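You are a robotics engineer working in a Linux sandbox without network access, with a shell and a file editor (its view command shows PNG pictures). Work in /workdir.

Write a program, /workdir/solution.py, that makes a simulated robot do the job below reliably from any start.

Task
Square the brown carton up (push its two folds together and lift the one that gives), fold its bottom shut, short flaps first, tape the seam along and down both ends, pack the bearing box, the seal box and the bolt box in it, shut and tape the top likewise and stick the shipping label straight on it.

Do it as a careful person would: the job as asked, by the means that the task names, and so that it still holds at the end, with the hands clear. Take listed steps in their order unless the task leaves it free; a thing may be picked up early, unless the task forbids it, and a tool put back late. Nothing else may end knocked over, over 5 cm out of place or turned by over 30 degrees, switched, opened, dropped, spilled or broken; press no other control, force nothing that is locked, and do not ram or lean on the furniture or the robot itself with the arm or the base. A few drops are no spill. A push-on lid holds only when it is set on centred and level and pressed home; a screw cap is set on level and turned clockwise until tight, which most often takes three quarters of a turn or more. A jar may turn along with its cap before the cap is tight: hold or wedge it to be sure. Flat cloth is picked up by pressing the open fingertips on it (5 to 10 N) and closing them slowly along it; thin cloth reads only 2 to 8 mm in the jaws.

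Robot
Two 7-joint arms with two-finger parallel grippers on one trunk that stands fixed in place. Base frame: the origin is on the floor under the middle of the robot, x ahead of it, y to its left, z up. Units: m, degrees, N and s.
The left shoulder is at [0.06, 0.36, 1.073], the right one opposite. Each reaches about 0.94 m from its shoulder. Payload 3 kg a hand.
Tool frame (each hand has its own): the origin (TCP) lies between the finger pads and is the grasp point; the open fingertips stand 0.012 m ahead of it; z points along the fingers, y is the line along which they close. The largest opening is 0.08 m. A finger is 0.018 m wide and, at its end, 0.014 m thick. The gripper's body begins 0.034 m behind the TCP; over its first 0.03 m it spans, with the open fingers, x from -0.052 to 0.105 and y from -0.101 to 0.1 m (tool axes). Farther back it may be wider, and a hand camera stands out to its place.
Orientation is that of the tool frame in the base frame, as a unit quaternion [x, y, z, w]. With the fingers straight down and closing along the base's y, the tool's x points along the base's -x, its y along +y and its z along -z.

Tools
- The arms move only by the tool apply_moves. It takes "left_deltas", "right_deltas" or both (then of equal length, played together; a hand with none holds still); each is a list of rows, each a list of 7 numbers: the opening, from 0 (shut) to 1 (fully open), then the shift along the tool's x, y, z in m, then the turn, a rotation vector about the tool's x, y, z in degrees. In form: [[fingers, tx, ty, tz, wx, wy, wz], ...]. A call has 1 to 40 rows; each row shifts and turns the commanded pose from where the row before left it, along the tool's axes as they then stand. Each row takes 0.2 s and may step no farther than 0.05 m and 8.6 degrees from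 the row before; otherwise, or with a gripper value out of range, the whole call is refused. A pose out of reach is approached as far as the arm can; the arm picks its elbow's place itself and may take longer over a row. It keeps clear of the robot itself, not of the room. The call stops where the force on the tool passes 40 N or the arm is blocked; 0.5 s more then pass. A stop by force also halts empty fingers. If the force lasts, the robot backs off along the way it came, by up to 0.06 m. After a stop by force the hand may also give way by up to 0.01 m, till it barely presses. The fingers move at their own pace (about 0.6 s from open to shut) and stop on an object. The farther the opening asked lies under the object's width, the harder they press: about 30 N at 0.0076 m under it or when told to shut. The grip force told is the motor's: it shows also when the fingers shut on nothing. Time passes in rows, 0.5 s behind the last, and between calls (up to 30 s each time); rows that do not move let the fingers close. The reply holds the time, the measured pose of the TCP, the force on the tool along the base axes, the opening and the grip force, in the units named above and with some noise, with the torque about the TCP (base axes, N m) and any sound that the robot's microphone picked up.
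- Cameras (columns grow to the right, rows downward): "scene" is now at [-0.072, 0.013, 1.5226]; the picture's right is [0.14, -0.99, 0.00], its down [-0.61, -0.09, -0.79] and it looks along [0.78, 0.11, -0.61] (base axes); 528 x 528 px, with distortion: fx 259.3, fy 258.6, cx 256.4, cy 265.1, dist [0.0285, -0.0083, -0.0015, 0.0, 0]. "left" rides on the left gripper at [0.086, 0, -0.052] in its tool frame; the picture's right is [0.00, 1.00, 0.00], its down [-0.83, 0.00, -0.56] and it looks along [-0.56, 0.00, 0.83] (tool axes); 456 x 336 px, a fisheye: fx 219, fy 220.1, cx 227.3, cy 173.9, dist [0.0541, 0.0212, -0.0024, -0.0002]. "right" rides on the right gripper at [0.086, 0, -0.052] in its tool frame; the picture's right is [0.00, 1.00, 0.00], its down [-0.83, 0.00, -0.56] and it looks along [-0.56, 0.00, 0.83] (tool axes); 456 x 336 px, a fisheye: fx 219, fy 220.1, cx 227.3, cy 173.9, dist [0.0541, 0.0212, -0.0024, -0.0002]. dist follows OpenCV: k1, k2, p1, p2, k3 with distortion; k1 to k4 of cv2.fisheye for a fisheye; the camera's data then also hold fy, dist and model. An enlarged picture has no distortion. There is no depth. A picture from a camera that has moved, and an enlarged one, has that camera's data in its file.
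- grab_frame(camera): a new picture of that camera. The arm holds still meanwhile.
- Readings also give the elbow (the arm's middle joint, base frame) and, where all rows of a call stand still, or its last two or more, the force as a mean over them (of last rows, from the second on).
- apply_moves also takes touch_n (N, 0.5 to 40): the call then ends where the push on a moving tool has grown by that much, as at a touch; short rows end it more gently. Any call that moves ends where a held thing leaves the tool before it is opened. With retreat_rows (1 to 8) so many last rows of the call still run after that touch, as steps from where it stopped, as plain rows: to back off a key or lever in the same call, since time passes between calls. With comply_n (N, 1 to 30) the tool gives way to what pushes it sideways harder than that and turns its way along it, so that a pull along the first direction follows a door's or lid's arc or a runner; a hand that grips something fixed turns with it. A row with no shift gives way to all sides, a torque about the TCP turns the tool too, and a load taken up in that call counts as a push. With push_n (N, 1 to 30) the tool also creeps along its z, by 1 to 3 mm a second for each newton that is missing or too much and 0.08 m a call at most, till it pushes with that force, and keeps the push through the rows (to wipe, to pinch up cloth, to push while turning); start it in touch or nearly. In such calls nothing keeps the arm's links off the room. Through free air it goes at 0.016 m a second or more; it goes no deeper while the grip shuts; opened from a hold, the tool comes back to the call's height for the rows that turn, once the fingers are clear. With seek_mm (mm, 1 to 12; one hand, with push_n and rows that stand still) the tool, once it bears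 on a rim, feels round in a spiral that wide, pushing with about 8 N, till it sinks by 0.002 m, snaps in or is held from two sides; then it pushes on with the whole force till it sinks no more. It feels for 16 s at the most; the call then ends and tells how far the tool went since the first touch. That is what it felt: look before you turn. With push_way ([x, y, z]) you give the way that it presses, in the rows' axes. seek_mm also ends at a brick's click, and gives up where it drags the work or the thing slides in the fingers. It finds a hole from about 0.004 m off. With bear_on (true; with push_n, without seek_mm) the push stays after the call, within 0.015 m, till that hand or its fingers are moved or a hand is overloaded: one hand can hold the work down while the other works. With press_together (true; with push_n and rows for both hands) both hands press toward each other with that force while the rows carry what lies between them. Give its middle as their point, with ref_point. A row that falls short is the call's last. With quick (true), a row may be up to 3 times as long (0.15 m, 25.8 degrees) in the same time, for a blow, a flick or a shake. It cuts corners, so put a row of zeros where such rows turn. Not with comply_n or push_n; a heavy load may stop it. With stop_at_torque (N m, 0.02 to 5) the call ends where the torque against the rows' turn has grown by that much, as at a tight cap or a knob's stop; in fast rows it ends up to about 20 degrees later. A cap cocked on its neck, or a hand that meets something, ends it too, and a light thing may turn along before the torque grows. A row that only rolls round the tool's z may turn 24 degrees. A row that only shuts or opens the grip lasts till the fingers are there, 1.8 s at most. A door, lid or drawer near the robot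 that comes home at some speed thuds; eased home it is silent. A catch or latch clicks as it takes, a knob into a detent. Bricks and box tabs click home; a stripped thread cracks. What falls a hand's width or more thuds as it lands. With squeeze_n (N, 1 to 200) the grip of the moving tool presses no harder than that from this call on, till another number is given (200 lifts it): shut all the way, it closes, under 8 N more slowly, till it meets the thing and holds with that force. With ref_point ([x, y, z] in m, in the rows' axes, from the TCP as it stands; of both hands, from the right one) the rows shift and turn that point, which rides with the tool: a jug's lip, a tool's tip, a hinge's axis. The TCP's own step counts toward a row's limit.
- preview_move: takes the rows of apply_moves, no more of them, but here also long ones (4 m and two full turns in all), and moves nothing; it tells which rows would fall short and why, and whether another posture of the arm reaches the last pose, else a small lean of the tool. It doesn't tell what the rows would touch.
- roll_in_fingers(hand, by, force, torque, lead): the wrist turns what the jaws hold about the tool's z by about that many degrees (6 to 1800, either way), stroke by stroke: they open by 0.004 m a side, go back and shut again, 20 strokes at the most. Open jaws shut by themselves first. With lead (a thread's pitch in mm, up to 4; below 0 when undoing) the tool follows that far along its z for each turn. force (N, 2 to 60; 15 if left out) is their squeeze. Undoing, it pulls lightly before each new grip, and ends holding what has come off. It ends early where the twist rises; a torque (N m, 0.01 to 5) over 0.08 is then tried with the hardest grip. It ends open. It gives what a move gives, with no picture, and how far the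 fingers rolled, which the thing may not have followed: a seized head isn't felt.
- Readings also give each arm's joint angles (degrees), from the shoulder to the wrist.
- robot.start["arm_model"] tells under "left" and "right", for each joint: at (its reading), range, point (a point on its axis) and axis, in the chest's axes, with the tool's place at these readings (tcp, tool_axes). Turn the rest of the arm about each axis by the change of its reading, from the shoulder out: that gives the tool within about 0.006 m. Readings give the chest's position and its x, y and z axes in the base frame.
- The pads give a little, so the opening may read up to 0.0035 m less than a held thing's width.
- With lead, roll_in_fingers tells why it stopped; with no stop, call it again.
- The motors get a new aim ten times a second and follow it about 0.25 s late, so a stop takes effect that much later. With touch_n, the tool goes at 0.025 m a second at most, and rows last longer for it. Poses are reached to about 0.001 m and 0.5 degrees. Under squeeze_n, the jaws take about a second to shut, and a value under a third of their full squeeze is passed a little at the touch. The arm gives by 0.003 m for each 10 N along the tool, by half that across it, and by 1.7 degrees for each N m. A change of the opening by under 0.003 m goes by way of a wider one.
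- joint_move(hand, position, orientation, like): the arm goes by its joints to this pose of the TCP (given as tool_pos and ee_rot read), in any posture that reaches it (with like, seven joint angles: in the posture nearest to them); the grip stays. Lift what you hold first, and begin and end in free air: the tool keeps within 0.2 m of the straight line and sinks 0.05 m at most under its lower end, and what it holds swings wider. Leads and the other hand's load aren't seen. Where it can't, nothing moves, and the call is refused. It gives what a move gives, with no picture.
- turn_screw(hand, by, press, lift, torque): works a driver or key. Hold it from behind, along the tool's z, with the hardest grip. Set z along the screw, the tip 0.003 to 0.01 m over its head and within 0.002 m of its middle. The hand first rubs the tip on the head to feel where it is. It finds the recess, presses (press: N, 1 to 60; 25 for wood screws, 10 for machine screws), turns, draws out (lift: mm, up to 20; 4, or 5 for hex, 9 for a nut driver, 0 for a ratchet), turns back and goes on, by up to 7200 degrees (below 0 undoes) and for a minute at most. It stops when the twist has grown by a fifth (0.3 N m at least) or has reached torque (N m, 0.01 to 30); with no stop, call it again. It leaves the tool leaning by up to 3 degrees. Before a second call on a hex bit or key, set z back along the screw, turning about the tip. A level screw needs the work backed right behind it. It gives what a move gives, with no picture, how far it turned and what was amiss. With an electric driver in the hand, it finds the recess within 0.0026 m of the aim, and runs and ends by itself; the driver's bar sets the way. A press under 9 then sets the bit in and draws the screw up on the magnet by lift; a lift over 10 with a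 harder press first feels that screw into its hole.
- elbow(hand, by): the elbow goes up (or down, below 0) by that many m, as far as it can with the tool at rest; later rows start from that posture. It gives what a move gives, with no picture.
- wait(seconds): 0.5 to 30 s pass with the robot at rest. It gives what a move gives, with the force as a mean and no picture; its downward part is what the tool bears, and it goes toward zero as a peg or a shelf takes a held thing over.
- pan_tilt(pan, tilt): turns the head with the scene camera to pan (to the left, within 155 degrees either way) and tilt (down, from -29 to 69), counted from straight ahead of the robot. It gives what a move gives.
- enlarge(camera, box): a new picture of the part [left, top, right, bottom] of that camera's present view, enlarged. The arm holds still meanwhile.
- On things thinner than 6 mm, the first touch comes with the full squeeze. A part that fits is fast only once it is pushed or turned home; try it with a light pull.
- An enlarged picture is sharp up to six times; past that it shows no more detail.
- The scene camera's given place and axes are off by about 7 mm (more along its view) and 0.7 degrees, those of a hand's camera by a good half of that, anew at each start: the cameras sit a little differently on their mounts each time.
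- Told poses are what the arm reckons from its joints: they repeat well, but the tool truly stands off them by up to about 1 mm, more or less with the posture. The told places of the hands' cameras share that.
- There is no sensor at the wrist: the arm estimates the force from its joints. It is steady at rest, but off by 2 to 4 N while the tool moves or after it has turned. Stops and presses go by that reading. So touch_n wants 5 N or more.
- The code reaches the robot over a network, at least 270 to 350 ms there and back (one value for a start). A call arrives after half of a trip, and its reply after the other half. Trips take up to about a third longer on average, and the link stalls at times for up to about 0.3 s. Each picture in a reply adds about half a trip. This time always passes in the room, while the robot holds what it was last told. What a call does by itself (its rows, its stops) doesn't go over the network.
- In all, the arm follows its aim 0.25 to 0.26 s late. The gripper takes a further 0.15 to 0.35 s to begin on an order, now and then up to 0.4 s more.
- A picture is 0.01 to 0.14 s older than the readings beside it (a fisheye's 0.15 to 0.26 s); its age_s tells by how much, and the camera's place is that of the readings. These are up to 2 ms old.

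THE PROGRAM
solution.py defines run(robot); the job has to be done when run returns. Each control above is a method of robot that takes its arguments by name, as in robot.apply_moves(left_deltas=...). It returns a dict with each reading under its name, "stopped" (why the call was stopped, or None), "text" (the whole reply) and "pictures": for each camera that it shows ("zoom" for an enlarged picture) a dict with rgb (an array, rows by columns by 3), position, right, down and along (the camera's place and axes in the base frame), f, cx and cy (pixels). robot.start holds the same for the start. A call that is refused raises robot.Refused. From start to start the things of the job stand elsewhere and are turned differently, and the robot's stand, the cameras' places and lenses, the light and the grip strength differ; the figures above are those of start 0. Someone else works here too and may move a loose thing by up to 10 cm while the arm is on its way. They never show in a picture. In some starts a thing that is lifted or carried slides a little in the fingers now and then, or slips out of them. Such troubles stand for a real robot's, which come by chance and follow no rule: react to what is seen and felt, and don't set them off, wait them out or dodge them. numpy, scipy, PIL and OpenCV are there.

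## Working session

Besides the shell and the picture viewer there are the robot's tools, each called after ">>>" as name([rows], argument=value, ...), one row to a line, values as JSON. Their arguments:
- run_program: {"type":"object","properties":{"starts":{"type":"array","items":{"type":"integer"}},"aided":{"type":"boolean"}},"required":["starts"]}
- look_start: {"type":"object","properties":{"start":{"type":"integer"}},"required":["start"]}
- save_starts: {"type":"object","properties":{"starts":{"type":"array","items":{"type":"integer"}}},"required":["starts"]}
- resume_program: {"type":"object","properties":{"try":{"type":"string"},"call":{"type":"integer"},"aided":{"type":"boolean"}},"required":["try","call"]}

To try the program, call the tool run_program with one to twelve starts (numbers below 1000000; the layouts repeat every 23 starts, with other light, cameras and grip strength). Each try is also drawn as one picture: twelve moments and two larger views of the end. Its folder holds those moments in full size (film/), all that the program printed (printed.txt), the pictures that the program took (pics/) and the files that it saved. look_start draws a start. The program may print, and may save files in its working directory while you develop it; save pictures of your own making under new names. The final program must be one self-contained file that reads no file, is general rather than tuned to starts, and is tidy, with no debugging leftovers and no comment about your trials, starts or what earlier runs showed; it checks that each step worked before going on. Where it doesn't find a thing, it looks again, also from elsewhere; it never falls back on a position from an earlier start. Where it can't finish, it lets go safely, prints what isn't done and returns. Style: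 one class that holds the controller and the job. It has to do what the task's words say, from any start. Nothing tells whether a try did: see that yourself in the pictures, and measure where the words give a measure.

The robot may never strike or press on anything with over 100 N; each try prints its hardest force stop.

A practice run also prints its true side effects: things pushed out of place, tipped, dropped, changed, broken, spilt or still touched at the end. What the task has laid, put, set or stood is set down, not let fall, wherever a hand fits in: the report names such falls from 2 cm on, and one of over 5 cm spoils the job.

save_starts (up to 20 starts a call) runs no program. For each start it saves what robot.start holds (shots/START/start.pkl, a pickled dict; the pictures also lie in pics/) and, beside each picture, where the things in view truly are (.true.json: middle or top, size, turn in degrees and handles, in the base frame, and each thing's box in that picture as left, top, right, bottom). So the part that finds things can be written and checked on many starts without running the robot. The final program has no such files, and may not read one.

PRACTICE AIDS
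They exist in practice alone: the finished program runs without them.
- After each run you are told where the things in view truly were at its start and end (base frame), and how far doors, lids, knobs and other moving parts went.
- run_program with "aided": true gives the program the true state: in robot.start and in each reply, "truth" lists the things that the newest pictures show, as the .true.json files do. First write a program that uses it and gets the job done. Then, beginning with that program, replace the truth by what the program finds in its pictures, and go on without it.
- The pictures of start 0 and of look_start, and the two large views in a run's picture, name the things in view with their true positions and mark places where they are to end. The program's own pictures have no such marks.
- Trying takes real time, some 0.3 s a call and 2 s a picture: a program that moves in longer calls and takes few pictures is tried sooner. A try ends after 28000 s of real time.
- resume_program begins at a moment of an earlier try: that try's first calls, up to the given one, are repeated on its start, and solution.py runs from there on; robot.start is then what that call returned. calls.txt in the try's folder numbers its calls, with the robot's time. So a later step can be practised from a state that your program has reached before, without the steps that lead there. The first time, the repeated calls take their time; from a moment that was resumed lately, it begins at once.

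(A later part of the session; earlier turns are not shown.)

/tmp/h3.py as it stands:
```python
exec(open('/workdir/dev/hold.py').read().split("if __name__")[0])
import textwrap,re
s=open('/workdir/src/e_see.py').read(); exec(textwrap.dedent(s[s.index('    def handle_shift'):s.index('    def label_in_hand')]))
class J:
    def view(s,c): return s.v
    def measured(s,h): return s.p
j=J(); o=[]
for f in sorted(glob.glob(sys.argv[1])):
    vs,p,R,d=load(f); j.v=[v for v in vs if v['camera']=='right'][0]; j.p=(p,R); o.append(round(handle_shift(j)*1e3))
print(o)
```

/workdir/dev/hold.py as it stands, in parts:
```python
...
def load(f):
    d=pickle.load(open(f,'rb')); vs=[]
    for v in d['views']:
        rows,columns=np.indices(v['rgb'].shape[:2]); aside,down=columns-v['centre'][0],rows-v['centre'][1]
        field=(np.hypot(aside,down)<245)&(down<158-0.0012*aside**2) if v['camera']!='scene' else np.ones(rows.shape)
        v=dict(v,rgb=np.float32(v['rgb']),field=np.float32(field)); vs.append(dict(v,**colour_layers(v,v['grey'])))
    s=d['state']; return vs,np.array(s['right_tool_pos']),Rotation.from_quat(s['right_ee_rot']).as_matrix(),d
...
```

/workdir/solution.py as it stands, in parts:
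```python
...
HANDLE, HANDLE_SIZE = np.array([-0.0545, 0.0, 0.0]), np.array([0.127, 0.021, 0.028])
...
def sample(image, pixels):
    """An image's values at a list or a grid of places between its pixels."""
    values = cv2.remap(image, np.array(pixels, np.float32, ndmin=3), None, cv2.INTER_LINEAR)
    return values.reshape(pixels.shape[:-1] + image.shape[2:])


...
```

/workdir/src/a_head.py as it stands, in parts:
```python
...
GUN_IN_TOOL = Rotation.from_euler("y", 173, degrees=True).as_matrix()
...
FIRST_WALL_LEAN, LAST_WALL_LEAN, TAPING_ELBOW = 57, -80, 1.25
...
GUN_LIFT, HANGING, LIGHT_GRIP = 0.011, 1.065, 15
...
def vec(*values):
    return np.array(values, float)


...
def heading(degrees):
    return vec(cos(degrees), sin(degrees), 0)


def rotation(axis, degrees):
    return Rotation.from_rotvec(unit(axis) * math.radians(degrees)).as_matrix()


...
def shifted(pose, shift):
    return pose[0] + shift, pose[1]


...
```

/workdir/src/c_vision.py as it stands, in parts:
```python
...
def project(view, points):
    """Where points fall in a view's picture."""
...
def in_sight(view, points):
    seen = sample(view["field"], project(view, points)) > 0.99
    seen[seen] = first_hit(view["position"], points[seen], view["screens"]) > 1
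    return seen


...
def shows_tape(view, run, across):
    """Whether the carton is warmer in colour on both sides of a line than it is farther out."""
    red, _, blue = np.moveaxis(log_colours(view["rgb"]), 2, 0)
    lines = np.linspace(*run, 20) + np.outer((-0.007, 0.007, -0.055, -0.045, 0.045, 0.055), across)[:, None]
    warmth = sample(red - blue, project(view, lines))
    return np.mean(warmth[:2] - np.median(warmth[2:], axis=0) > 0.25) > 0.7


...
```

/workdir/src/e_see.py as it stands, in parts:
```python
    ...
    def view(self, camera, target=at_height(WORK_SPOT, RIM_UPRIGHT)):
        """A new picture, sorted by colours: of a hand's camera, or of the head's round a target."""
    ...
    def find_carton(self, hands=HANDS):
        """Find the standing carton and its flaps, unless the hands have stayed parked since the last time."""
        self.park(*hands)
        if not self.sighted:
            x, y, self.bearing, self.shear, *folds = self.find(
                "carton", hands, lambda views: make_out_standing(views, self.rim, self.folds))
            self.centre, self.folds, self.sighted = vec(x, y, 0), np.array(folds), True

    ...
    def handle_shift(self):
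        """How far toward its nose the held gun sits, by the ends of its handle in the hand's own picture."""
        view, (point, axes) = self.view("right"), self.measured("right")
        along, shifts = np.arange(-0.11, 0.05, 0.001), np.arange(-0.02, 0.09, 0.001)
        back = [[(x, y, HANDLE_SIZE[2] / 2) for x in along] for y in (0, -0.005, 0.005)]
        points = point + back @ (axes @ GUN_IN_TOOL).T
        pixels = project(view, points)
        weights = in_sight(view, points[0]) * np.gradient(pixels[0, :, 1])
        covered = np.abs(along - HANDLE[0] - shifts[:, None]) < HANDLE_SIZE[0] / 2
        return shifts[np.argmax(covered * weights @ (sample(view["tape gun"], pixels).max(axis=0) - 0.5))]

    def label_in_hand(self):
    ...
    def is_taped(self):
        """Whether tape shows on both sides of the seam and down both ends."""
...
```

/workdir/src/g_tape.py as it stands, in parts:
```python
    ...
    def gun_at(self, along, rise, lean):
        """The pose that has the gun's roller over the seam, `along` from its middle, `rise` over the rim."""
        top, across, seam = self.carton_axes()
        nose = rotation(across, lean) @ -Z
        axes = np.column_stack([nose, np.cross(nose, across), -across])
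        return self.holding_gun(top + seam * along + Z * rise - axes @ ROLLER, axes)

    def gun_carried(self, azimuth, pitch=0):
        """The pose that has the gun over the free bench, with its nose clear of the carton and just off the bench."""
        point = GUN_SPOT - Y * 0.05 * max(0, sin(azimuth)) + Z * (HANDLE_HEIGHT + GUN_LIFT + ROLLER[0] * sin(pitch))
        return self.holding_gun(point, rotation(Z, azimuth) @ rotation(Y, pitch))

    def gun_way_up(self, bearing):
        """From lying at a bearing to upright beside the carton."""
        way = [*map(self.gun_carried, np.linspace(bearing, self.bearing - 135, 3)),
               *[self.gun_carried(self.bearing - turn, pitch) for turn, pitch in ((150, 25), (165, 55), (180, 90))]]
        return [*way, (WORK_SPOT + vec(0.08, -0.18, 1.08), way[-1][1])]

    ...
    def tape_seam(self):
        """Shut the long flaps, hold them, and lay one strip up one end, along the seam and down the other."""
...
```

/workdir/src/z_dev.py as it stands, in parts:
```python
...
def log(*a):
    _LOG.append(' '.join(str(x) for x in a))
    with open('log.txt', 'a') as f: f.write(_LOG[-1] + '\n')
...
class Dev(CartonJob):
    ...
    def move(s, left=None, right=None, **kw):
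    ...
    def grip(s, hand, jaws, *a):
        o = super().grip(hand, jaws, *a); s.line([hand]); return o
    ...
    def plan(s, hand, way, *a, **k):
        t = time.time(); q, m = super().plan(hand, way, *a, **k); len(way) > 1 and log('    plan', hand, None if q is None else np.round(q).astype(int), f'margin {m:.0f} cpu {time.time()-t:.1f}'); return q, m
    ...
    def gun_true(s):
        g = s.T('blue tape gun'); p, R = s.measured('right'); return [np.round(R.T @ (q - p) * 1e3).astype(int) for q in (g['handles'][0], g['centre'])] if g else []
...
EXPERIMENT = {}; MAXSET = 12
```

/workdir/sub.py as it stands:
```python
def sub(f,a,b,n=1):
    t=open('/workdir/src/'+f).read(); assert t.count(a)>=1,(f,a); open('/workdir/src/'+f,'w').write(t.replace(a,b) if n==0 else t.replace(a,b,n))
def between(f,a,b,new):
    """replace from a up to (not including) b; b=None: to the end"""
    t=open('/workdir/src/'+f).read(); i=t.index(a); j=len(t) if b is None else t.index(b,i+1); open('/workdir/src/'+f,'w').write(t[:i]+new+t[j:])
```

```bash
cd /workdir && ./build.py --final && wc -l solution.py && awk 'length>120{print FILENAME": "FNR}' src/[a-k]_*.py; sed -n '/def grip_gun/,/def turn_gun_over/p' src/g_tape.py; sed -n '/def round_corner/,$p' src/g_tape.py
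```

```text
1823 solution.py
    def grip_gun(self, way, posture, shape, squeeze=200):
        """Come down from the first pose of a way and grip the lying gun's handle at the second."""
        self.swing_to("right", way[0], posture)
        self.move(right=shifted(way[1], Z * 0.08), jaws=0.8)
        self.confirm("tape gun", "right", shape)
        self.move(right=way[1], step=0.015)
        if not 0.018 < self.grip("right", 0.0, squeeze) < 0.028:
            raise RuntimeError("the tape gun's handle is not in the hand")

    def pick_gun_up(self):
        """Pick the tape gun up and give its bearing, or else bring it to a place and a side where that can be done."""
        x, y, bearing, side = self.find_gun()
        gun = lying_gun(x, y, bearing, side)
        if side == "on edge":
            self.tip_gun_over(*gun)
            return None
        if side == "overturned":
            self.turn_gun_over(gun, bearing)
            return None
        self.gun_hold = (np.zeros(3), GUN_IN_TOOL)
        grasp = self.holding_gun(*gun)
        aside = Y * min(0, self.gun_carried(bearing)[0][1] - y) * (y > GUN_SPOT[1] + 0.03)
        way = [shifted(grasp, Z * 0.22), grasp, shifted(grasp, Z * GUN_LIFT), shifted(grasp, Z * GUN_LIFT + aside),
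               *self.gun_way_up(bearing),
               self.gun_at(-0.14, -0.045, FIRST_WALL_LEAN), self.gun_at(-0.098, 0.012, -10), self.gun_at(0, 0.012, 0),
               self.gun_at(0.1, 0.012, -30), self.gun_at(0.12, -0.005, LAST_WALL_LEAN),
               self.gun_at(0.115, -0.045, LAST_WALL_LEAN)]
        posture, margin = self.plan("right", way, least_bend=15)
        if margin < 3 or not self.has_room(grasp, SPAN):
            self.drag_gun(gun[0])
            return None
        self.grip_gun(way, posture, gun_shape(*gun))
        self.gun_rest, self.gun_away = self.gun_rest or (x, y, bearing), True
        self.carried = ("right", self.put_gun_back)
        self.move(right=way[2], step=0.004)
        self.move(right=way[3], step=0.025)
        return bearing

    def take_gun(self):
        """Raise the tape gun beside the carton; allow for it if it has slid a little in the fingers on the way."""
        bearing = self.pick_gun_up()
        if self.carried:
            self.move(right=self.gun_way_up(bearing), step=0.025)
            self.gun_shift = self.handle_shift()
            point, axes = self.gun_in_hand()
            slide = np.linalg.norm(point + (axes - GUN_IN_TOOL) @ ROLLER)
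            if slide > NOTABLE_SLIDE:
                self.gun_hold = (point, axes)
            if slide > 2 * NOTABLE_SLIDE:
                raise RuntimeError("the tape gun has slid in the fingers")

    def follow_gun(self):
        """Make up for it if the gun has slid along its handle since the last look, and tell whether it has."""
        slide = self.handle_shift() - self.gun_shift
        if abs(slide) < NOTABLE_SLIDE:
            return False
        print("The tape gun has slid in the fingers; allowing for it.")
        point, axes = self.gun_hold
        self.gun_hold, self.gun_shift = (point + axes[:, 0] * slide, axes), self.gun_shift + slide
        self.move(right=shifted(self.aim["right"], self.aim["right"][1] @ axes[:, 0] * -slide), step=0.005)
        return True

    def drag_gun(self, point):
        """Drag the lying gun by a point of its handle toward the free bench, where the hand can come over it."""
        self.stroke_gun(point + Z * HANDLE_SIZE[2] / 2, unit(at_height(GUN_SPOT - point, 0)) * 0.06)

    def tip_gun_over(self, point, axes):
        """Push the nose of the gun that stands on its edge, so that it comes to lie flat."""
        self.stroke_gun(point + axes @ (ROLLER + Z * 0.06) - Z * 0.01, -axes[:, 2] * 0.1)

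    def stroke_gun(self, start, stroke):
        """Bring the shut fingertips down on a point and draw them along a level stroke."""
        options = []
        for azimuth, lean in itertools.product(range(-180, -29, 30), (25, 45)):
            press = fingertips(start, leaning(heading(azimuth), lean), HALF_FINGER)
            way = [shifted(press, stroke * share + Z * lift)
                   for share, lift in ((0, 0.2), (0, 0.01), (0, -0.003), (1, -0.003), (1, 0.02))]
            if self.has_room(press, 0):
                options.append((*self.plan("right", way, self.carton_shape()), way))
        if not options:
            raise RuntimeError("there is no way to reach the tape gun")
        posture, _, way = max(options, key=lambda option: option[1])
        self.swing_to("right", way[0], posture)
        self.move(right=way[1], jaws=0.0)
        self.move(right=way[2:], step=0.005)
        self.park("right")

    def turn_gun_over(self, gun, bearing):
    def round_corner(self, *stations):
        """Lead the gun through stations off the carton, as its roller would catch on the flaps' edges."""
        for station in stations:
            self.follow_gun()
            self.move(right=self.gun_at(*station), step=0.005, turn=4)
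        self.follow_gun()

    def press_tape_on(self, station, inward):
        """Press the roller on bit by bit until the tape takes or it bears firmly; gives the shift that keeps it so."""
        _, _, along = self.carton_axes()
        for depth in np.arange(-0.0095, 0.0135, 0.0015):
            sounds = self.roll_tape(vec(*station) + vec(*inward, 0) * depth)
            give = -self.give("right") @ (along * inward[0] + Z * inward[1])
            if ("rip" in sounds or give > 0.003) and not self.follow_gun():
                return vec(*inward, 0) * (depth + min(0.002, 0.004 - give))
        raise RuntimeError("the tape does not take")

    def tape_seam(self):
        """Shut the long flaps, hold them, and lay one strip up one end, along the seam and down the other."""
        def bring_gun():
            self.take_gun()
            if self.carried:
                self.move(left=both)
                self.move(right=self.gun_at(-wall - 0.025, 0.04, 25))
                self.round_corner((-wall - 0.02, -0.042, lean))

        wall, lid, lean = LENGTH / 2 + BOARD + ROLLER_RADIUS, BOARD + ROLLER_RADIUS, FIRST_WALL_LEAN
        self.fold_long_flaps()
        both, self.folds = self.aim["left"], np.full(4, 90.0)
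        in_place = partial(self.stands_at, TAPING_BEARING, WORK_SPOT, 2, ["right"])
        self.persist("taking the tape gun", lambda: self.carried or not in_place(), bring_gun, ["right"])
        if not self.carried:
            raise RuntimeError("the carton has moved")
        top, across, along = self.carton_axes()
        shift = self.press_tape_on((-wall, -0.042, lean), (1, 0))
        if "rip" not in self.roll_tape(shift + (-wall, -0.042, lean), shift + (-wall, -0.004, lean)):
            raise RuntimeError("the tape does not unroll")
        self.round_corner(shift + (-wall - 0.011, -0.002, lean), (-wall - 0.006, lid + 0.004, 20),
                          (-0.108, lid + 0.011, 0), (-0.098, lid + 0.011, -10))
        if (excess := self.state["right_elbow"][2] - TAPING_ELBOW) > 0.01:
            self.call("elbow", hand="right", by=-excess)
        shift = self.press_tape_on((-0.098, lid, -10), (0, -1))
        self.roll_tape(shift + (-0.098, lid, -10), shift + (-0.05, lid, -10), shift + (0, lid, 0))
        far = fingertips(top + across * 0.062 + Z * (BOARD - 0.009), leaning(across, 35), HALF_FINGER)
        self.move(left=[shifted(both, Z * 0.025 + along * 0.02), shifted(both, Z * 0.05 + along * 0.03 + across * 0.12),
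                        shifted(far, across * 0.13 + Z * 0.1), shifted(far, across * 0.02 + Z * 0.03)])
        self.move(left=far, step=0.008, jaws=1.0)
        self.roll_tape(shift + (0.02, lid, -15), shift + (0.098, lid, -30))
        lean = LAST_WALL_LEAN
        self.round_corner(shift + (0.104, lid + 0.011, -35), (wall + 0.009, lid + 0.002, -55),
                          (wall + 0.011, -0.003, lean))
        shift = self.press_tape_on((wall, -0.003, lean), (-1, 0))
        self.roll_tape(shift + (wall, -0.003, lean), shift + (wall, -0.038, lean))
        for lean in range(-52, -20, 3):
            if "snap" in self.roll_tape(shift + (wall, -0.032, lean)) or np.linalg.norm(self.give("right")) > 0.01:
                break
        self.move(right=self.gun_at(wall + 0.04, -0.032, -40), step=0.02)
        self.move(left=shifted(far, across * 0.04 + Z * 0.06))
        self.put_gun_back()
        self.folds = np.full(4, 90.0)
```

```bash
cd /workdir && cat > /tmp/e.py <<'E'
from sub import *
between('g_tape.py', '''        aside = Y * min(''', '''        posture, margin = self.plan("right", way, least_bend=15)''', '''        off_carton = Y * min(0, self.gun_carried(bearing)[0][1] - y)
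        way = [shifted(grasp, Z * 0.22), grasp, shifted(grasp, Z * GUN_LIFT), shifted(grasp, Z * GUN_LIFT + off_carton),
               *self.gun_way_up(bearing), self.gun_at(-0.14, -0.045, FIRST_WALL_LEAN), self.gun_at(-0.098, 0.012, -10),
               self.gun_at(0, 0.012, 0), self.gun_at(0.1, 0.012, -30), self.gun_at(0.12, -0.005, LAST_WALL_LEAN),
               self.gun_at(0.115, -0.045, LAST_WALL_LEAN)]
''')
E
PYTHONPATH=. python3 /tmp/e.py; cat > exp/x10.py <<'E'
def slide_test(job):
    tg = job.take_gun; first = [1]
    def take():
        tg()
        if not (job.carried and first): return
        first.pop(); up = job.aim['right']; low = job.gun_carried(job.bearing - 180, 90)
        job.move(right=low); job.move(right=shifted(low, -Z * 0.028), step=0.003)
        for k in (0.011, 0.022):
            job.grip('right', 0.295); job.move(right=shifted(low, Z * (k - 0.028)), step=0.004); job.grip('right', 0.0)
        job.move(right=up); job.view('scene', up[0]); log('SLID', *job.gun_true())
    job.take_gun = take
    job.find_carton(); job.tape_seam(); del job.take_gun
    log('TAPED', job.is_taped(), job.truth.get('blue tape gun'), job.gun_rest)
EXPERIMENT[13] = EXPERIMENT[3] = slide_test
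MAXSET = 2
E
./build.py --from 068_start70 13 --to 13 --exp exp/x10.py --quiet
```

```text
resume 068_start70 call ['380', '832.9', 's', 'apply_moves']
```

>>> resume_program(try="068_start70", call=380, aided=true)

```text
start 70: the program ran to its end; ended at 1183 s after 160 calls; force stops 0; side effects: none; picture: runs/079_start70/film.png
truly, at the start (base frame, m): brown carton middle [0.667, 0.077, 0.742], turned -89.0 degrees; bearing box middle [0.609, 0.339, 0.752], turned -65.0 degrees; brown carton inside top [0.622, 0.076, 0.818], turned -89.0 degrees; seal box middle [0.66, 0.25, 0.75], turned -120.0 degrees; bolt box middle [0.894, 0.223, 0.757], turned -91.0 degrees; shipping label middle [0.788, 0.394, 0.815], turned -128.0 degrees; brown carton back bottom flap middle [0.581, -0.075, 0.751], turned to 0.0 degrees (shut 90.0, open 0.0); brown carton back wall middle [0.67, -0.073, 0.751], turned to 178.0 degrees (shut 90.0, open 0.0); brown carton front bottom flap middle [0.578, 0.075, 0.742], turned to 0.0 degrees (shut 90.0, open 0.0); brown carton left bottom flap middle [0.582, 0.105, 0.748], turned to 0.0 degrees (shut 90.0, open 0.0); brown carton left wall middle [0.666, 0.107, 0.748], turned to 2.0 degrees (shut 90.0, open 0.0); brown carton back top flap middle [0.758, -0.072, 0.751], turned to 0.0 degrees (shut 90.0, open 0.0); label feeder middle [0.808, 0.378, 0.777], turned -128.0 degrees; brown carton front top flap middle [0.756, 0.078, 0.742], turned to 0.0 degrees (shut 90.0, open 0.0); brown carton left top flap middle [0.751, 0.108, 0.748], turned to 0.0 degrees (shut 90.0, open 0.0)
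truly, at the end (base frame, m): brown carton middle [0.625, -0.132, 0.792], turned 150.0 degrees; shipping label middle [0.788, 0.394, 0.815], turned -128.0 degrees; brown carton left top flap middle [0.719, -0.1, 0.839], turned to 89.9 degrees (shut 90.0, open 0.0); brown carton left wall middle [0.753, -0.117, 0.792], turned to 87.5 degrees (shut 90.0, open 0.0); blue tape gun middle [0.804, -0.324, 0.769], turned 36.0 degrees; brown carton front top flap middle [0.644, -0.099, 0.843], turned to 90.2 degrees (shut 90.0, open 0.0); brown carton back top flap middle [0.677, -0.029, 0.843], turned to 90.2 degrees (shut 90.0, open 0.0); brown carton right top flap middle [0.602, -0.028, 0.839], turned to 89.9 degrees (shut 90.0, open 0.0); brown carton back wall middle [0.696, 0.004, 0.792], turned to 92.5 degrees (shut 90.0, open 0.0); brown carton right wall middle [0.568, -0.01, 0.792], turned to 87.5 degrees (shut 90.0, open 0.0); leaflet middle [1.1, 0.033, 0.873], turned -91.0 degrees
truly, parts that move: brown carton back bottom flap turns from 90 (shut) to 0 (open) degrees: 0 at the start, 0 to 90.1 on the way, 90 at the end; brown carton back wall turns from 90 (shut) to 0 (open) degrees: 178 at the start, 92.5 to 178 on the way, 92.5 at the end; brown carton front bottom flap turns from 90 (shut) to 0 (open) degrees: 0 at the start, 0 to 90 on the way, 90 at the end; brown carton left bottom flap turns from 90 (shut) to 0 (open) degrees: 0 at the start, 0 to 89.7 on the way, 89.7 at the end; brown carton left wall turns from 90 (shut) to 0 (open) degrees: 2 at the start, 2 to 87.5 on the way, 87.5 at the end; brown carton back top flap turns from 90 (shut) to 0 (open) degrees: 0 at the start, -16.7 to 90.3 on the way, 90.2 at the end; brown carton front top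 flap turns from 90 (shut) to 0 (open) degrees: 0 at the start, -15 to 90.4 on the way, 90.2 at the end; brown carton left top flap turns from 90 (shut) to 0 (open) degrees: 0 at the start, 0 to 93.5 on the way, 89.9 at the end
The tape gun has slid in the fingers; allowing for it.
Setback in taking the tape gun: a pose was out of reach
```

```bash
cd /workdir && d=$(ls -d runs/079* | tail -1); sed -n '/^SLID/,$p' $d/log.txt | grep -E "SLID|SHIFT|SETBACK|FAILED|TAPE|follow|TEXT.*(reach|stopped)|snap" | cut -c1-130 | head -40; ./build.py --final
```

```text
SLID [14  0  4] [-79  18 -10]
    SHIFT 66 41 ref -2 [14 -1  3]
  follow_gun:1417      t956 | r [ 891 -198 1067] e[0.3 0.6 0.3] F[ 1 -2 -5] o22 
      TEXT ['right hand out of reach, approached as far as the arm can: row 37 (row 37: the arm is stretched; short by 0.004 m and
SETBACK RuntimeError('a pose was out of reach') {'left': [20, 31, 14, 116, -29, 15, 27], 'right': [-8, 88, 32, 28, 80, 52, 114]}
    SHIFT 70 -2 ref 41 [58  0  7]
    SHIFT 72 -3 ref -2 [58  1  9]
    SHIFT 73 -2 ref -2 [58  0  6]
    SHIFT 74 -3 ref -2 [58  1  7]
    SHIFT 75 -2 ref -2 [59  0  7]
    SHIFT 76 -1 ref -2 [58  1  7]
    SHIFT 77 -1 ref -2 [58  0  7]
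    SHIFT 78 -2 ref -2 [58  0  7]
    SHIFT 79 -2 ref -2 [58  0  7]
    SHIFT 80 -1 ref -2 [57  1  7]
    SHIFT 81 -1 ref -2 [57  0  7]
    SHIFT 82 -1 ref -2 [58  0  8]
    SHIFT 83 -1 ref -2 [57  1  8]
    SHIFT 84 -2 ref -2 [57  0  7]
    SHIFT 85 -2 ref -2 [57  0  7]
      TEXT ['heard: snap']
    HEARD 1 {'snap'} [57  1  7] [-36  17  -4]
    TAPE True [0.41 0.65 0.73]
    TAPE True [0.56 0.58 0.61]
    TAPE! True [0.28 0.29 0.3 ]
TAPED True {'name': 'blue tape gun', 'centre': [0.804, -0.324, 0.769], 'size': [0.307, 0.125, 0.058], 'yaw': 36.0, 'tilt': 0, 'foo
```

```bash
cd /workdir && grep -h "TAPE.* True" runs/0[5-7]*/log.txt | sed 's/.*\[//; s/\]//' | awk '{print $2}' | sort -n | awk '{a[NR]=$1} END{print NR; for(i=1;i<=12;i++) printf "%s ", a[i]; print "median", a[int(NR/2)]}'; grep -h "TAPE.* False" runs/0[5-7]*/log.txt | sort | uniq -c | sort -rn | head -8; grep -H "TAPE! True" runs/0[5-7]*/log.txt | cut -c6-70 | tail -12
```

```text
140
-0.393, 0.29 0.29 0.3 0.3 0.3 0.31 0.31 0.32 0.32 0.32 0.32 median 0.64
      1     TAPE! False [-0.01 -0.01 -0.  ]
068_start72/log.txt:    TAPE! True [0.31 0.32 0.33]
068_start72/log.txt:    TAPE! True [0.27 0.3  0.31]
068_start74/log.txt:    TAPE! True [0.36 0.37 0.38]
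068_start74/log.txt:    TAPE! True [0.35 0.36 0.37]
068_start75/log.txt:    TAPE! True [0.33 0.34 0.34]
068_start75/log.txt:    TAPE! True [0.32 0.33 0.35]
068_start76/log.txt:    TAPE! True [0.3  0.39 0.42]
068_start77/log.txt:    TAPE! True [0.33 0.35 0.37]
068_start77/log.txt:    TAPE! True [0.28 0.29 0.3 ]
068_start78/log.txt:    TAPE! True [0.29 0.31 0.33]
068_start78/log.txt:    TAPE! True [0.3  0.34 0.35]
079_start70/log.txt:    TAPE! True [0.28 0.29 0.3 ]
```

```bash
cd /workdir && sed -i 's/axis=0) > 0.25) > 0.7/axis=0) > 0.17) > 0.7/' src/c_vision.py && grep -n "> 0.17" src/c_vision.py && sed -i 's/for k in (0.011, 0.022):/for k in (0.017,):/' exp/x10.py && ./build.py --from 068_start70 13 --to 13 --exp exp/x10.py --quiet
```

```text
326:    return np.mean(warmth[:2] - np.median(warmth[2:], axis=0) > 0.17) > 0.7
resume 068_start70 call ['380', '832.9', 's', 'apply_moves']
```

>>> resume_program(try="068_start70", call=380, aided=true)

```text
start 70: the program ran to its end; ended at 1182 s after 157 calls; force stops 0; side effects: none; picture: runs/080_start70/film.png
truly, at the start (base frame, m): brown carton middle [0.667, 0.077, 0.742], turned -89.0 degrees; bearing box middle [0.609, 0.339, 0.752], turned -65.0 degrees; brown carton inside top [0.622, 0.076, 0.818], turned -89.0 degrees; seal box middle [0.66, 0.25, 0.75], turned -120.0 degrees; bolt box middle [0.894, 0.223, 0.757], turned -91.0 degrees; shipping label middle [0.788, 0.394, 0.815], turned -128.0 degrees; brown carton back bottom flap middle [0.581, -0.075, 0.751], turned to 0.0 degrees (shut 90.0, open 0.0); brown carton back wall middle [0.67, -0.073, 0.751], turned to 178.0 degrees (shut 90.0, open 0.0); brown carton front bottom flap middle [0.578, 0.075, 0.742],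 turned to 0.0 degrees (shut 90.0, open 0.0); brown carton left bottom flap middle [0.582, 0.105, 0.748], turned to 0.0 degrees (shut 90.0, open 0.0); brown carton left wall middle [0.666, 0.107, 0.748], turned to 2.0 degrees (shut 90.0, open 0.0); brown carton back top flap middle [0.758, -0.072, 0.751], turned to 0.0 degrees (shut 90.0, open 0.0); label feeder middle [0.808, 0.378, 0.777], turned -128.0 degrees; brown carton front top flap middle [0.756, 0.078, 0.742], turned to 0.0 degrees (shut 90.0, open 0.0); brown carton left top flap middle [0.751, 0.108, 0.748], turned to 0.0 degrees (shut 90.0, open 0.0)
truly, at the end (base frame, m): brown carton middle [0.623, -0.132, 0.792], turned 150.0 degrees; shipping label middle [0.788, 0.394, 0.815], turned -128.0 degrees; brown carton left top flap middle [0.718, -0.1, 0.839], turned to 89.8 degrees (shut 90.0, open 0.0); brown carton left wall middle [0.752, -0.117, 0.792], turned to 87.5 degrees (shut 90.0, open 0.0); blue tape gun middle [0.803, -0.326, 0.769], turned 37.0 degrees; brown carton front top flap middle [0.643, -0.099, 0.843], turned to 90.1 degrees (shut 90.0, open 0.0); brown carton back top flap middle [0.676, -0.029, 0.843], turned to 90.1 degrees (shut 90.0, open 0.0); brown carton right top flap middle [0.601, -0.028, 0.839], turned to 89.8 degrees (shut 90.0, open 0.0); brown carton back wall middle [0.695, 0.004, 0.792], turned to 92.5 degrees (shut 90.0, open 0.0); brown carton right wall middle [0.567, -0.01, 0.792], turned to 87.5 degrees (shut 90.0, open 0.0); leaflet middle [1.1, 0.033, 0.873], turned -91.0 degrees
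truly, parts that move: brown carton back bottom flap turns from 90 (shut) to 0 (open) degrees: 0 at the start, 0 to 90.1 on the way, 90 at the end; brown carton back wall turns from 90 (shut) to 0 (open) degrees: 178 at the start, 92.5 to 178 on the way, 92.5 at the end; brown carton front bottom flap turns from 90 (shut) to 0 (open) degrees: 0 at the start, 0 to 90 on the way, 90 at the end; brown carton left bottom flap turns from 90 (shut) to 0 (open) degrees: 0 at the start, 0 to 89.7 on the way, 89.7 at the end; brown carton left wall turns from 90 (shut) to 0 (open) degrees: 2 at the start, 2 to 87.5 on the way, 87.5 at the end; brown carton back top flap turns from 90 (shut) to 0 (open) degrees: 0 at the start, -16.7 to 90.3 on the way, 90.1 at the end; brown carton front top flap turns from 90 (shut) to 0 (open) degrees: 0 at the start, -15 to 90.4 on the way, 90.1 at the end; brown carton left top flap turns from 90 (shut) to 0 (open) degrees: 0 at the start, 0 to 93.6 on the way, 89.8 at the end
The tape gun has slid in the fingers; allowing for it.
Setback in taking the tape gun: a pose was out of reach
```

```bash
cd /workdir && d=$(ls -d runs/080* | tail -1); sed -n '/^SLID/,$p' $d/log.txt | grep -E "SLID|SHIFT|SETBACK|FAILED|TAPE|follow|TEXT.*(reach|stopped)|snap" | cut -c1-130 | head -40; ./build.py --final
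```

```text
SLID [7 0 2] [-86  17 -12]
    SHIFT 66 45 ref 0 [8 0 2]
  follow_gun:1417      t953 | r [ 890 -199 1069] e[-0.2  0.5  0.1] F[ 1 -2 -5] o22 
      TEXT ['right hand out of reach, approached as far as the arm can: row 39 (row 39: joint 7 at its end (1 is at the shoulder);
SETBACK RuntimeError('a pose was out of reach') {'left': [20, 31, 14, 116, -29, 14, 27], 'right': [-7, 92, 36, 22, 73, 52, 118]}
    SHIFT 70 -1 ref 45 [58  1  7]
    SHIFT 72 -2 ref -1 [58  0  7]
    SHIFT 73 -2 ref -1 [59  0  7]
    SHIFT 74 -2 ref -1 [58  1  7]
    SHIFT 75 -2 ref -1 [58  0  7]
    SHIFT 76 -2 ref -1 [59  0  7]
    SHIFT 77 -1 ref -1 [58  1  7]
    SHIFT 78 -3 ref -1 [57  0  9]
    SHIFT 79 -1 ref -1 [58  0  7]
    SHIFT 80 -1 ref -1 [57  0  6]
    SHIFT 81 -1 ref -1 [57  0  7]
    SHIFT 82 -1 ref -1 [58  0  7]
    SHIFT 83 0 ref -1 [57  0  7]
    SHIFT 84 -2 ref -1 [58  1  8]
    SHIFT 85 -1 ref -1 [57  0  8]
      TEXT ['heard: snap']
    HEARD 1 {'snap'} [58  1  7] [-36  17  -4]
    TAPE True [0.4  0.63 0.72]
    TAPE True [0.53 0.57 0.59]
    TAPE! True [0.28 0.31 0.32]
TAPED True {'name': 'blue tape gun', 'centre': [0.803, -0.326, 0.769], 'size': [0.307, 0.125, 0.058], 'yaw': 37.0, 'tilt': 0, 'foo
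```

```bash
cd /workdir && cat > exp/x12.py <<'E'
def slide_test(job):
    tg, fg = job.take_gun, job.find_gun; first = [1]
    def back():
        x, y, b, s = fg(); return (*(vec(x, y, 0) - heading(b) * 0.027)[:2], b, s)
    def take():
        if not first: return tg()
        job.find_gun, job.confirm, job.gun_in_hand = back, lambda *a: None, lambda: (np.zeros(3), GUN_IN_TOOL)
        tg(); del job.find_gun, job.confirm, job.gun_in_hand
        if job.carried: first.pop(); job.gun_shift = -0.001; job.view('scene', job.aim['right'][0]); log('SLID', *job.gun_true())
    job.take_gun = take
    job.find_carton(); job.tape_seam(); del job.take_gun
    log('TAPED', job.is_taped(), job.truth.get('blue tape gun'), job.gun_rest)
EXPERIMENT[13] = EXPERIMENT[3] = slide_test
MAXSET = 2
E
./build.py --from 068_start70 13 --to 13 --exp exp/x12.py --quiet
```

```text
resume 068_start70 call ['380', '832.9', 's', 'apply_moves']
```

>>> resume_program(try="068_start70", call=380, aided=true)

```text
start 70: the program ran to its end; ended at 965 s after 63 calls; force stops 0; side effects: pk carton back top is still touched; pk carton front top is still touched; pk gun is still touched; picture: runs/081_start70/film.png
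truly, at the start (base frame, m): brown carton middle [0.667, 0.077, 0.742], turned -89.0 degrees; bearing box middle [0.609, 0.339, 0.752], turned -65.0 degrees; brown carton inside top [0.622, 0.076, 0.818], turned -89.0 degrees; seal box middle [0.66, 0.25, 0.75], turned -120.0 degrees; bolt box middle [0.894, 0.223, 0.757], turned -91.0 degrees; shipping label middle [0.788, 0.394, 0.815], turned -128.0 degrees; brown carton back bottom flap middle [0.581, -0.075, 0.751], turned to 0.0 degrees (shut 90.0, open 0.0); brown carton back wall middle [0.67, -0.073, 0.751], turned to 178.0 degrees (shut 90.0, open 0.0); brown carton front bottom flap middle [0.578, 0.075, 0.742], turned to 0.0 degrees (shut 90.0, open 0.0); brown carton left bottom flap middle [0.582, 0.105, 0.748], turned to 0.0 degrees (shut 90.0, open 0.0); brown carton left wall middle [0.666, 0.107, 0.748], turned to 2.0 degrees (shut 90.0, open 0.0); brown carton back top flap middle [0.758, -0.072, 0.751], turned to 0.0 degrees (shut 90.0, open 0.0); label feeder middle [0.808, 0.378, 0.777], turned -128.0 degrees; brown carton front top flap middle [0.756, 0.078, 0.742], turned to 0.0 degrees (shut 90.0, open 0.0); brown carton left top flap middle [0.751, 0.108, 0.748], turned to 0.0 degrees (shut 90.0, open 0.0)
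truly, at the end (base frame, m): brown carton middle [0.622, -0.129, 0.792], turned 149.0 degrees; bolt box middle [0.663, -0.055, 0.804], turned 60.0 degrees; shipping label middle [0.788, 0.394, 0.815], turned -128.0 degrees; brown carton right top flap middle [0.601, -0.025, 0.839], turned to 89.7 degrees (shut 90.0, open 0.0); brown carton right wall middle [0.567, -0.007, 0.792], turned to 87.5 degrees (shut 90.0, open 0.0); brown carton back top flap middle [0.676, -0.027, 0.843], turned to 90.0 degrees (shut 90.0, open 0.0); brown carton front top flap middle [0.642, -0.096, 0.843], turned to 90.0 degrees (shut 90.0, open 0.0); blue tape gun middle [0.881, -0.208, 0.873], turned 162.0 degrees; brown carton back wall middle [0.695, 0.006, 0.792], turned to 92.5 degrees (shut 90.0, open 0.0); brown carton back bottom flap middle [0.676, -0.027, 0.742], turned to 90.0 degrees (shut 90.0, open 0.0); brown carton left top flap middle [0.717, -0.098, 0.839], turned to 89.7 degrees (shut 90.0, open 0.0); brown carton left bottom flap middle [0.717, -0.098, 0.745], turned to 89.7 degrees (shut 90.0, open 0.0); brown carton left wall middle [0.751, -0.116, 0.792], turned to 87.5 degrees (shut 90.0, open 0.0); leaflet middle [1.1, 0.033, 0.873], turned -91.0 degrees
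truly, parts that move: brown carton back bottom flap turns from 90 (shut) to 0 (open) degrees: 0 at the start, 0 to 90 on the way, 90 at the end; brown carton back wall turns from 90 (shut) to 0 (open) degrees: 178 at the start, 92.5 to 178 on the way, 92.5 at the end; brown carton front bottom flap turns from 90 (shut) to 0 (open) degrees: 0 at the start, 0 to 90 on the way, 90 at the end; brown carton left bottom flap turns from 90 (shut) to 0 (open) degrees: 0 at the start, 0 to 89.7 on the way, 89.7 at the end; brown carton left wall turns from 90 (shut) to 0 (open) degrees: 2 at the start, 2 to 87.5 on the way, 87.5 at the end; brown carton back top flap turns from 90 (shut) to 0 (open) degrees: 0 at the start, -16.7 to 90.2 on the way, 90 at the end; brown carton front top flap turns from 90 (shut) to 0 (open) degrees: 0 at the start, -15 to 90.4 on the way, 90 at the end; brown carton left top flap turns from 90 (shut) to 0 (open) degrees: 0 at the start, 0 to 93.8 on the way, 89.7 at the end
The tape gun has slid in the fingers; allowing for it.
```

```bash
cd /workdir && d=$(ls -d runs/081* | tail -1); sed -n '/^SLID/,$p' $d/log.txt | grep -E "SLID|SHIFT|SETBACK|FAILED|TAPE|follow|TEXT.*(reach|stopped)|snap" | cut -c1-130 | head -40; ./build.py --final
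```

```text
SLID [29  0  8] [-60  17 -18]
    SHIFT 64 29 ref -1 [30  0  7]
  follow_gun:1417      t937 | r [ 885 -196 1055] e[-0.3 -0.3 -0. ] F[ 0 -2 -5] o22 
    SHIFT 65 30 ref 29 [29  0  8]
    SHIFT 66 30 ref 29 [30  0  9]
FAILED RuntimeError('the tape does not unroll')
```

```bash
cd /workdir && python3 - <<'P'
t=open('exp/x12.py').read()
t=t.replace("log('SLID', *job.gun_true())","log('SLID', *job.gun_true()); h, c = job.gun_true(); job.gun_hold = (np.zeros(3), rotation(Y, math.degrees(math.atan2(h[2] - c[2], c[0] - h[0]))))")
open('exp/x12.py','w').write(t)
P
./build.py --from 068_start70 13 --to 13 --exp exp/x12.py --quiet
```

```text
resume 068_start70 call ['380', '832.9', 's', 'apply_moves']
```

>>> resume_program(try="068_start70", call=380, aided=true)

```text
start 70: the program ran to its end; ended at 1120 s after 132 calls; force stops 0; side effects: none; picture: runs/082_start70/film.png
truly, at the start (base frame, m): brown carton middle [0.667, 0.077, 0.742], turned -89.0 degrees; bearing box middle [0.609, 0.339, 0.752], turned -65.0 degrees; brown carton inside top [0.622, 0.076, 0.818], turned -89.0 degrees; seal box middle [0.66, 0.25, 0.75], turned -120.0 degrees; bolt box middle [0.894, 0.223, 0.757], turned -91.0 degrees; shipping label middle [0.788, 0.394, 0.815], turned -128.0 degrees; brown carton back bottom flap middle [0.581, -0.075, 0.751], turned to 0.0 degrees (shut 90.0, open 0.0); brown carton back wall middle [0.67, -0.073, 0.751], turned to 178.0 degrees (shut 90.0, open 0.0); brown carton front bottom flap middle [0.578, 0.075, 0.742], turned to 0.0 degrees (shut 90.0, open 0.0); brown carton left bottom flap middle [0.582, 0.105, 0.748], turned to 0.0 degrees (shut 90.0, open 0.0); brown carton left wall middle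 [0.666, 0.107, 0.748], turned to 2.0 degrees (shut 90.0, open 0.0); brown carton back top flap middle [0.758, -0.072, 0.751], turned to 0.0 degrees (shut 90.0, open 0.0); label feeder middle [0.808, 0.378, 0.777], turned -128.0 degrees; brown carton front top flap middle [0.756, 0.078, 0.742], turned to 0.0 degrees (shut 90.0, open 0.0); brown carton left top flap middle [0.751, 0.108, 0.748], turned to 0.0 degrees (shut 90.0, open 0.0)
truly, at the end (base frame, m): brown carton middle [0.623, -0.131, 0.792], turned 149.0 degrees; shipping label middle [0.788, 0.394, 0.815], turned -128.0 degrees; brown carton left top flap middle [0.718, -0.099, 0.839], turned to 89.8 degrees (shut 90.0, open 0.0); brown carton left wall middle [0.752, -0.117, 0.792], turned to 87.5 degrees (shut 90.0, open 0.0); blue tape gun middle [0.778, -0.344, 0.769], turned 37.0 degrees; brown carton front top flap middle [0.643, -0.098, 0.843], turned to 90.1 degrees (shut 90.0, open 0.0); brown carton back top flap middle [0.677, -0.028, 0.843], turned to 90.1 degrees (shut 90.0, open 0.0); brown carton right top flap middle [0.601, -0.027, 0.839], turned to 89.8 degrees (shut 90.0, open 0.0); brown carton back wall middle [0.696, 0.005, 0.792], turned to 92.5 degrees (shut 90.0, open 0.0); brown carton right wall middle [0.568, -0.008, 0.792], turned to 87.5 degrees (shut 90.0, open 0.0); leaflet middle [1.1, 0.033, 0.873], turned -91.0 degrees
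truly, parts that move: brown carton back bottom flap turns from 90 (shut) to 0 (open) degrees: 0 at the start, 0 to 90 on the way, 90 at the end; brown carton back wall turns from 90 (shut) to 0 (open) degrees: 178 at the start, 92.5 to 178 on the way, 92.5 at the end; brown carton front bottom flap turns from 90 (shut) to 0 (open) degrees: 0 at the start, 0 to 90 on the way, 90 at the end; brown carton left bottom flap turns from 90 (shut) to 0 (open) degrees: 0 at the start, 0 to 89.7 on the way, 89.7 at the end; brown carton left wall turns from 90 (shut) to 0 (open) degrees: 2 at the start, 2 to 87.5 on the way, 87.5 at the end; brown carton back top flap turns from 90 (shut) to 0 (open) degrees: 0 at the start, -16.6 to 90.3 on the way, 90.1 at the end; brown carton front top flap turns from 90 (shut) to 0 (open) degrees: 0 at the start, -15 to 90.4 on the way, 90.1 at the end; brown carton left top flap turns from 90 (shut) to 0 (open) degrees: 0 at the start, 0 to 93.5 on the way, 89.8 at the end
The tape gun has slid in the fingers; allowing for it.
The tape gun has slid in the fingers; allowing for it.
The tape gun has slid in the fingers; allowing for it.
The tape gun has slid in the fingers; allowing for it.
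```

```bash
cd /workdir && d=$(ls -d runs/082* | tail -1); sed -n '/^SLID/,$p' $d/log.txt | grep -E "SLID|SHIFT|SETBACK|FAILED|TAPE|follow|TEXT.*(reach|stopped)|snap" | cut -c1-130 | head -40; ./build.py --final
```

```text
SLID [29  0  9] [-60  18 -18]
    SHIFT 64 18 ref -1 [29  0 10]
  follow_gun:1417      t937 | r [ 881 -194 1045] e[-0.2 -0.  -0.1] F[ 0 -2 -6] o22 
    SHIFT 65 30 ref 18 [30  0  9]
  follow_gun:1417      t947 | r [ 945 -232  886] e[0.3 0.4 0. ] F[ 0 -1 -5] o22 
    SHIFT 66 30 ref 30 [29  0  9]
    SHIFT 67 30 ref 30 [29  1  9]
    SHIFT 68 30 ref 30 [29  0  9]
    SHIFT 69 19 ref 30 [29  0  8]
  follow_gun:1417      t976 | r [ 853 -177 1035] e[ 0.4  0.3 -0.5] F[ 1 -2 -5] o22 
    SHIFT 70 30 ref 19 [29  1  9]
  follow_gun:1417      t982 | r [ 781 -134 1076] e[-0.1  0.3  0.2] F[ 1 -4 -6] o22 
    SHIFT 71 30 ref 30 [28  0  9]
    SHIFT 72 30 ref 30 [30  0  8]
    SHIFT 73 30 ref 30 [29  0 10]
    SHIFT 74 30 ref 30 [28  0 10]
    SHIFT 75 30 ref 30 [28 -1  9]
    SHIFT 76 30 ref 30 [29  0 10]
    SHIFT 77 30 ref 30 [28  0  9]
      TEXT ['heard: snap']
    HEARD 1 {'snap'} [29  1  9] [-60  16 -18]
    TAPE True [0.41 0.63 0.73]
    TAPE True [0.48 0.57 0.59]
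    TAPE! True [0.3  0.31 0.33]
TAPED True {'name': 'blue tape gun', 'centre': [0.778, -0.344, 0.769], 'size': [0.307, 0.125, 0.058], 'yaw': 37.0, 'tilt': 0, 'foo
```

```bash
cd /workdir && cat > /tmp/h6.py <<'P'
exec(open('/workdir/dev/hold.py').read().split("if __name__")[0])
ims=[]
for k in (64,69,70):
    (v,),p,R,d=load(f'runs/082_start70/see_0{k}_shift.pkl'); im=np.uint8(v['rgb']).copy(); m=np.uint8(np.dstack([v['tape gun']]*3)*255)
    along=np.arange(-.11,.05,.005); P=p+np.array([(x,0,.014) for x in along])@(R@GUN_IN_TOOL).T
    for q,ok in zip(project(v,P),in_sight(v,P)): cv2.circle(m,tuple(q.astype(int).tolist()),1,(255,0,0) if ok else (0,200,0),-1)
    ims.append(np.vstack([im,m]))
cv2.imwrite('/tmp/m.png',np.hstack(ims)[...,::-1])
P
python3 /tmp/h6.py
```

```text
(no output)
```

View /tmp/m.png

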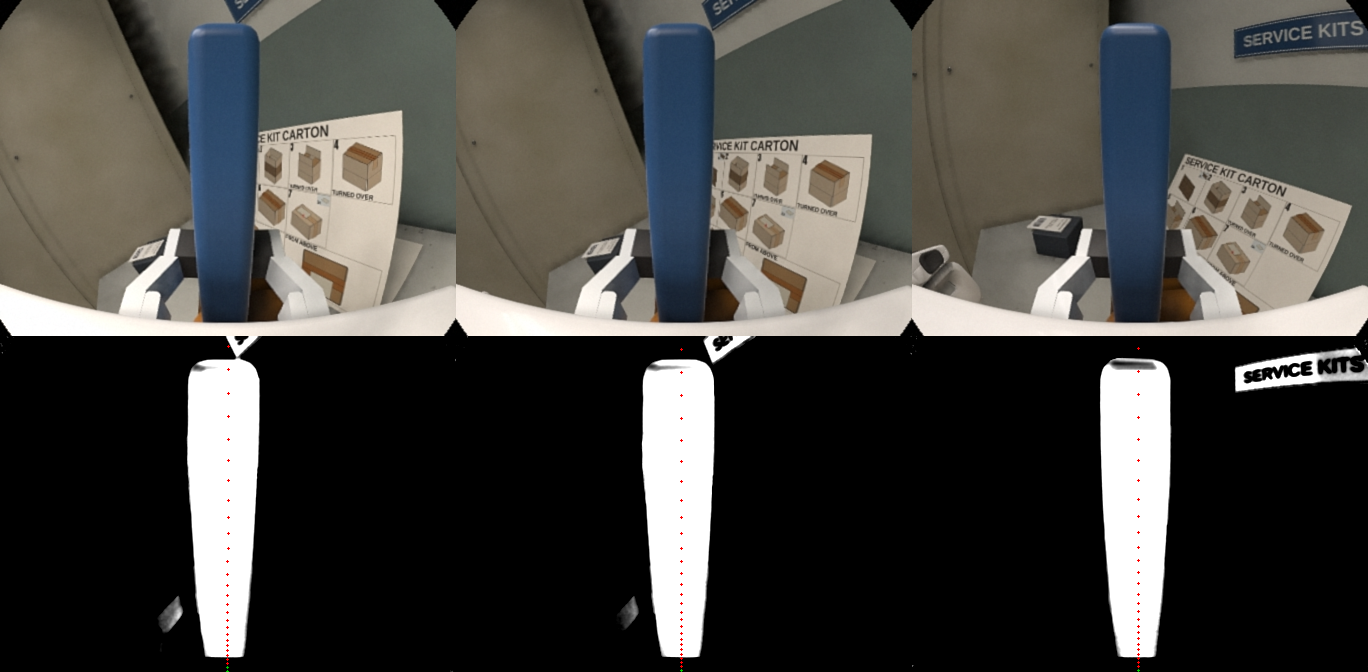

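```bash
cd /workdir && cat > /tmp/e.py <<'E'
from sub import *
sub('e_see.py', '''        weights = in_sight(view, points[0]) * np.gradient(pixels[0, :, 1])
        covered = np.abs(along - HANDLE[0] - shifts[:, None]) < HANDLE_SIZE[0] / 2
        return shifts[np.argmax(covered * weights @ (sample(view["tape gun"], pixels).max(axis=0) - 0.5))]
''', '''        blue = np.median(sample(view["tape gun"], pixels), axis=0) - 0.5
        covered = np.abs(along - HANDLE[0] - shifts[:, None]) < HANDLE_SIZE[0] / 2
        return shifts[np.argmax(covered @ (blue * in_sight(view, points[0]) * np.gradient(pixels[0, :, 1])))]
''')
E
PYTHONPATH=. python3 /tmp/e.py; for r in 079 080 082; do python3 /tmp/h3.py "runs/${r}_start70/see_*_shift.pkl"; done; ./build.py --quiet; ./dry.sh 2>&1 | grep -E "FAILED|SETBACK|Error|HANDS|== 1[5-7]|bring_gun|round_corner|pick_gun" | cut -c1-150 | head -14; ./build.py --final; awk 'length>120{print FILENAME": "FNR}' solution.py; python3 -m pyflakes solution.py 2>&1 | head -3
```

```text
[-2, 42, -2, -3, -2, -3, -2, -2, -1, -2, -2, -1, -1, -1, -1, -2, -2]
[0, 45, -1, -2, -2, -2, -2, -2, -1, -3, -1, -1, -1, -1, -1, -2, -1]
[30, 30, 30, 30, 30, 30, 30, 31, 30, 30, 30, 30, 30, 31, 31]
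      HANDS fold_long_flap:1282 12
      HANDS fold_long_flap:1283 20
      HANDS fold_long_flap:1291 21
      HANDS fold_long_flap:1293 14
      HANDS fold_long_flap:1294 19
round_corner:1506    marg L56(j6) R15(j7) q4 117/57 q6 23/41 ely 0.29 gap 210 err 0 | [9,25,27,117,-30,23,27] [-19,73,43,57,80,45,104] hh inf
round_corner:1506    marg L56(j6) R17(j7) q4 117/65 q6 23/42 ely 0.29 gap 214 err 0 | [9,25,27,117,-30,23,27] [-23,67,45,65,83,42,102] hh inf
round_corner:1506    marg L56(j6) R19(j7) q4 117/66 q6 23/41 ely 0.29 gap 184 err 0 | [9,25,27,117,-30,23,27] [-33,52,54,85,90,41,61] hh inf
      HANDS <lambda>:2 15
      HANDS tape_seam:1546 18
round_corner:1506    marg L38(j2) R15(j5) q4 77/137 q6 64/40 ely 0.37 gap 96 err 0 | [-14,61,56,77,-13,64,-90] [-52,26,93,143,149,49,-60] hh inf
round_corner:1506    marg L38(j2) R12(j5) q4 77/144 q6 64/50 ely 0.37 gap 131 err 0 | [-14,61,56,77,-13,64,-90] [-24,24,68,145,152,59,-89] hh inf
      HANDS fold_long_flap:1282 15
      HANDS fold_long_flap:1283 20
python3.13: No module named pyflakes
```

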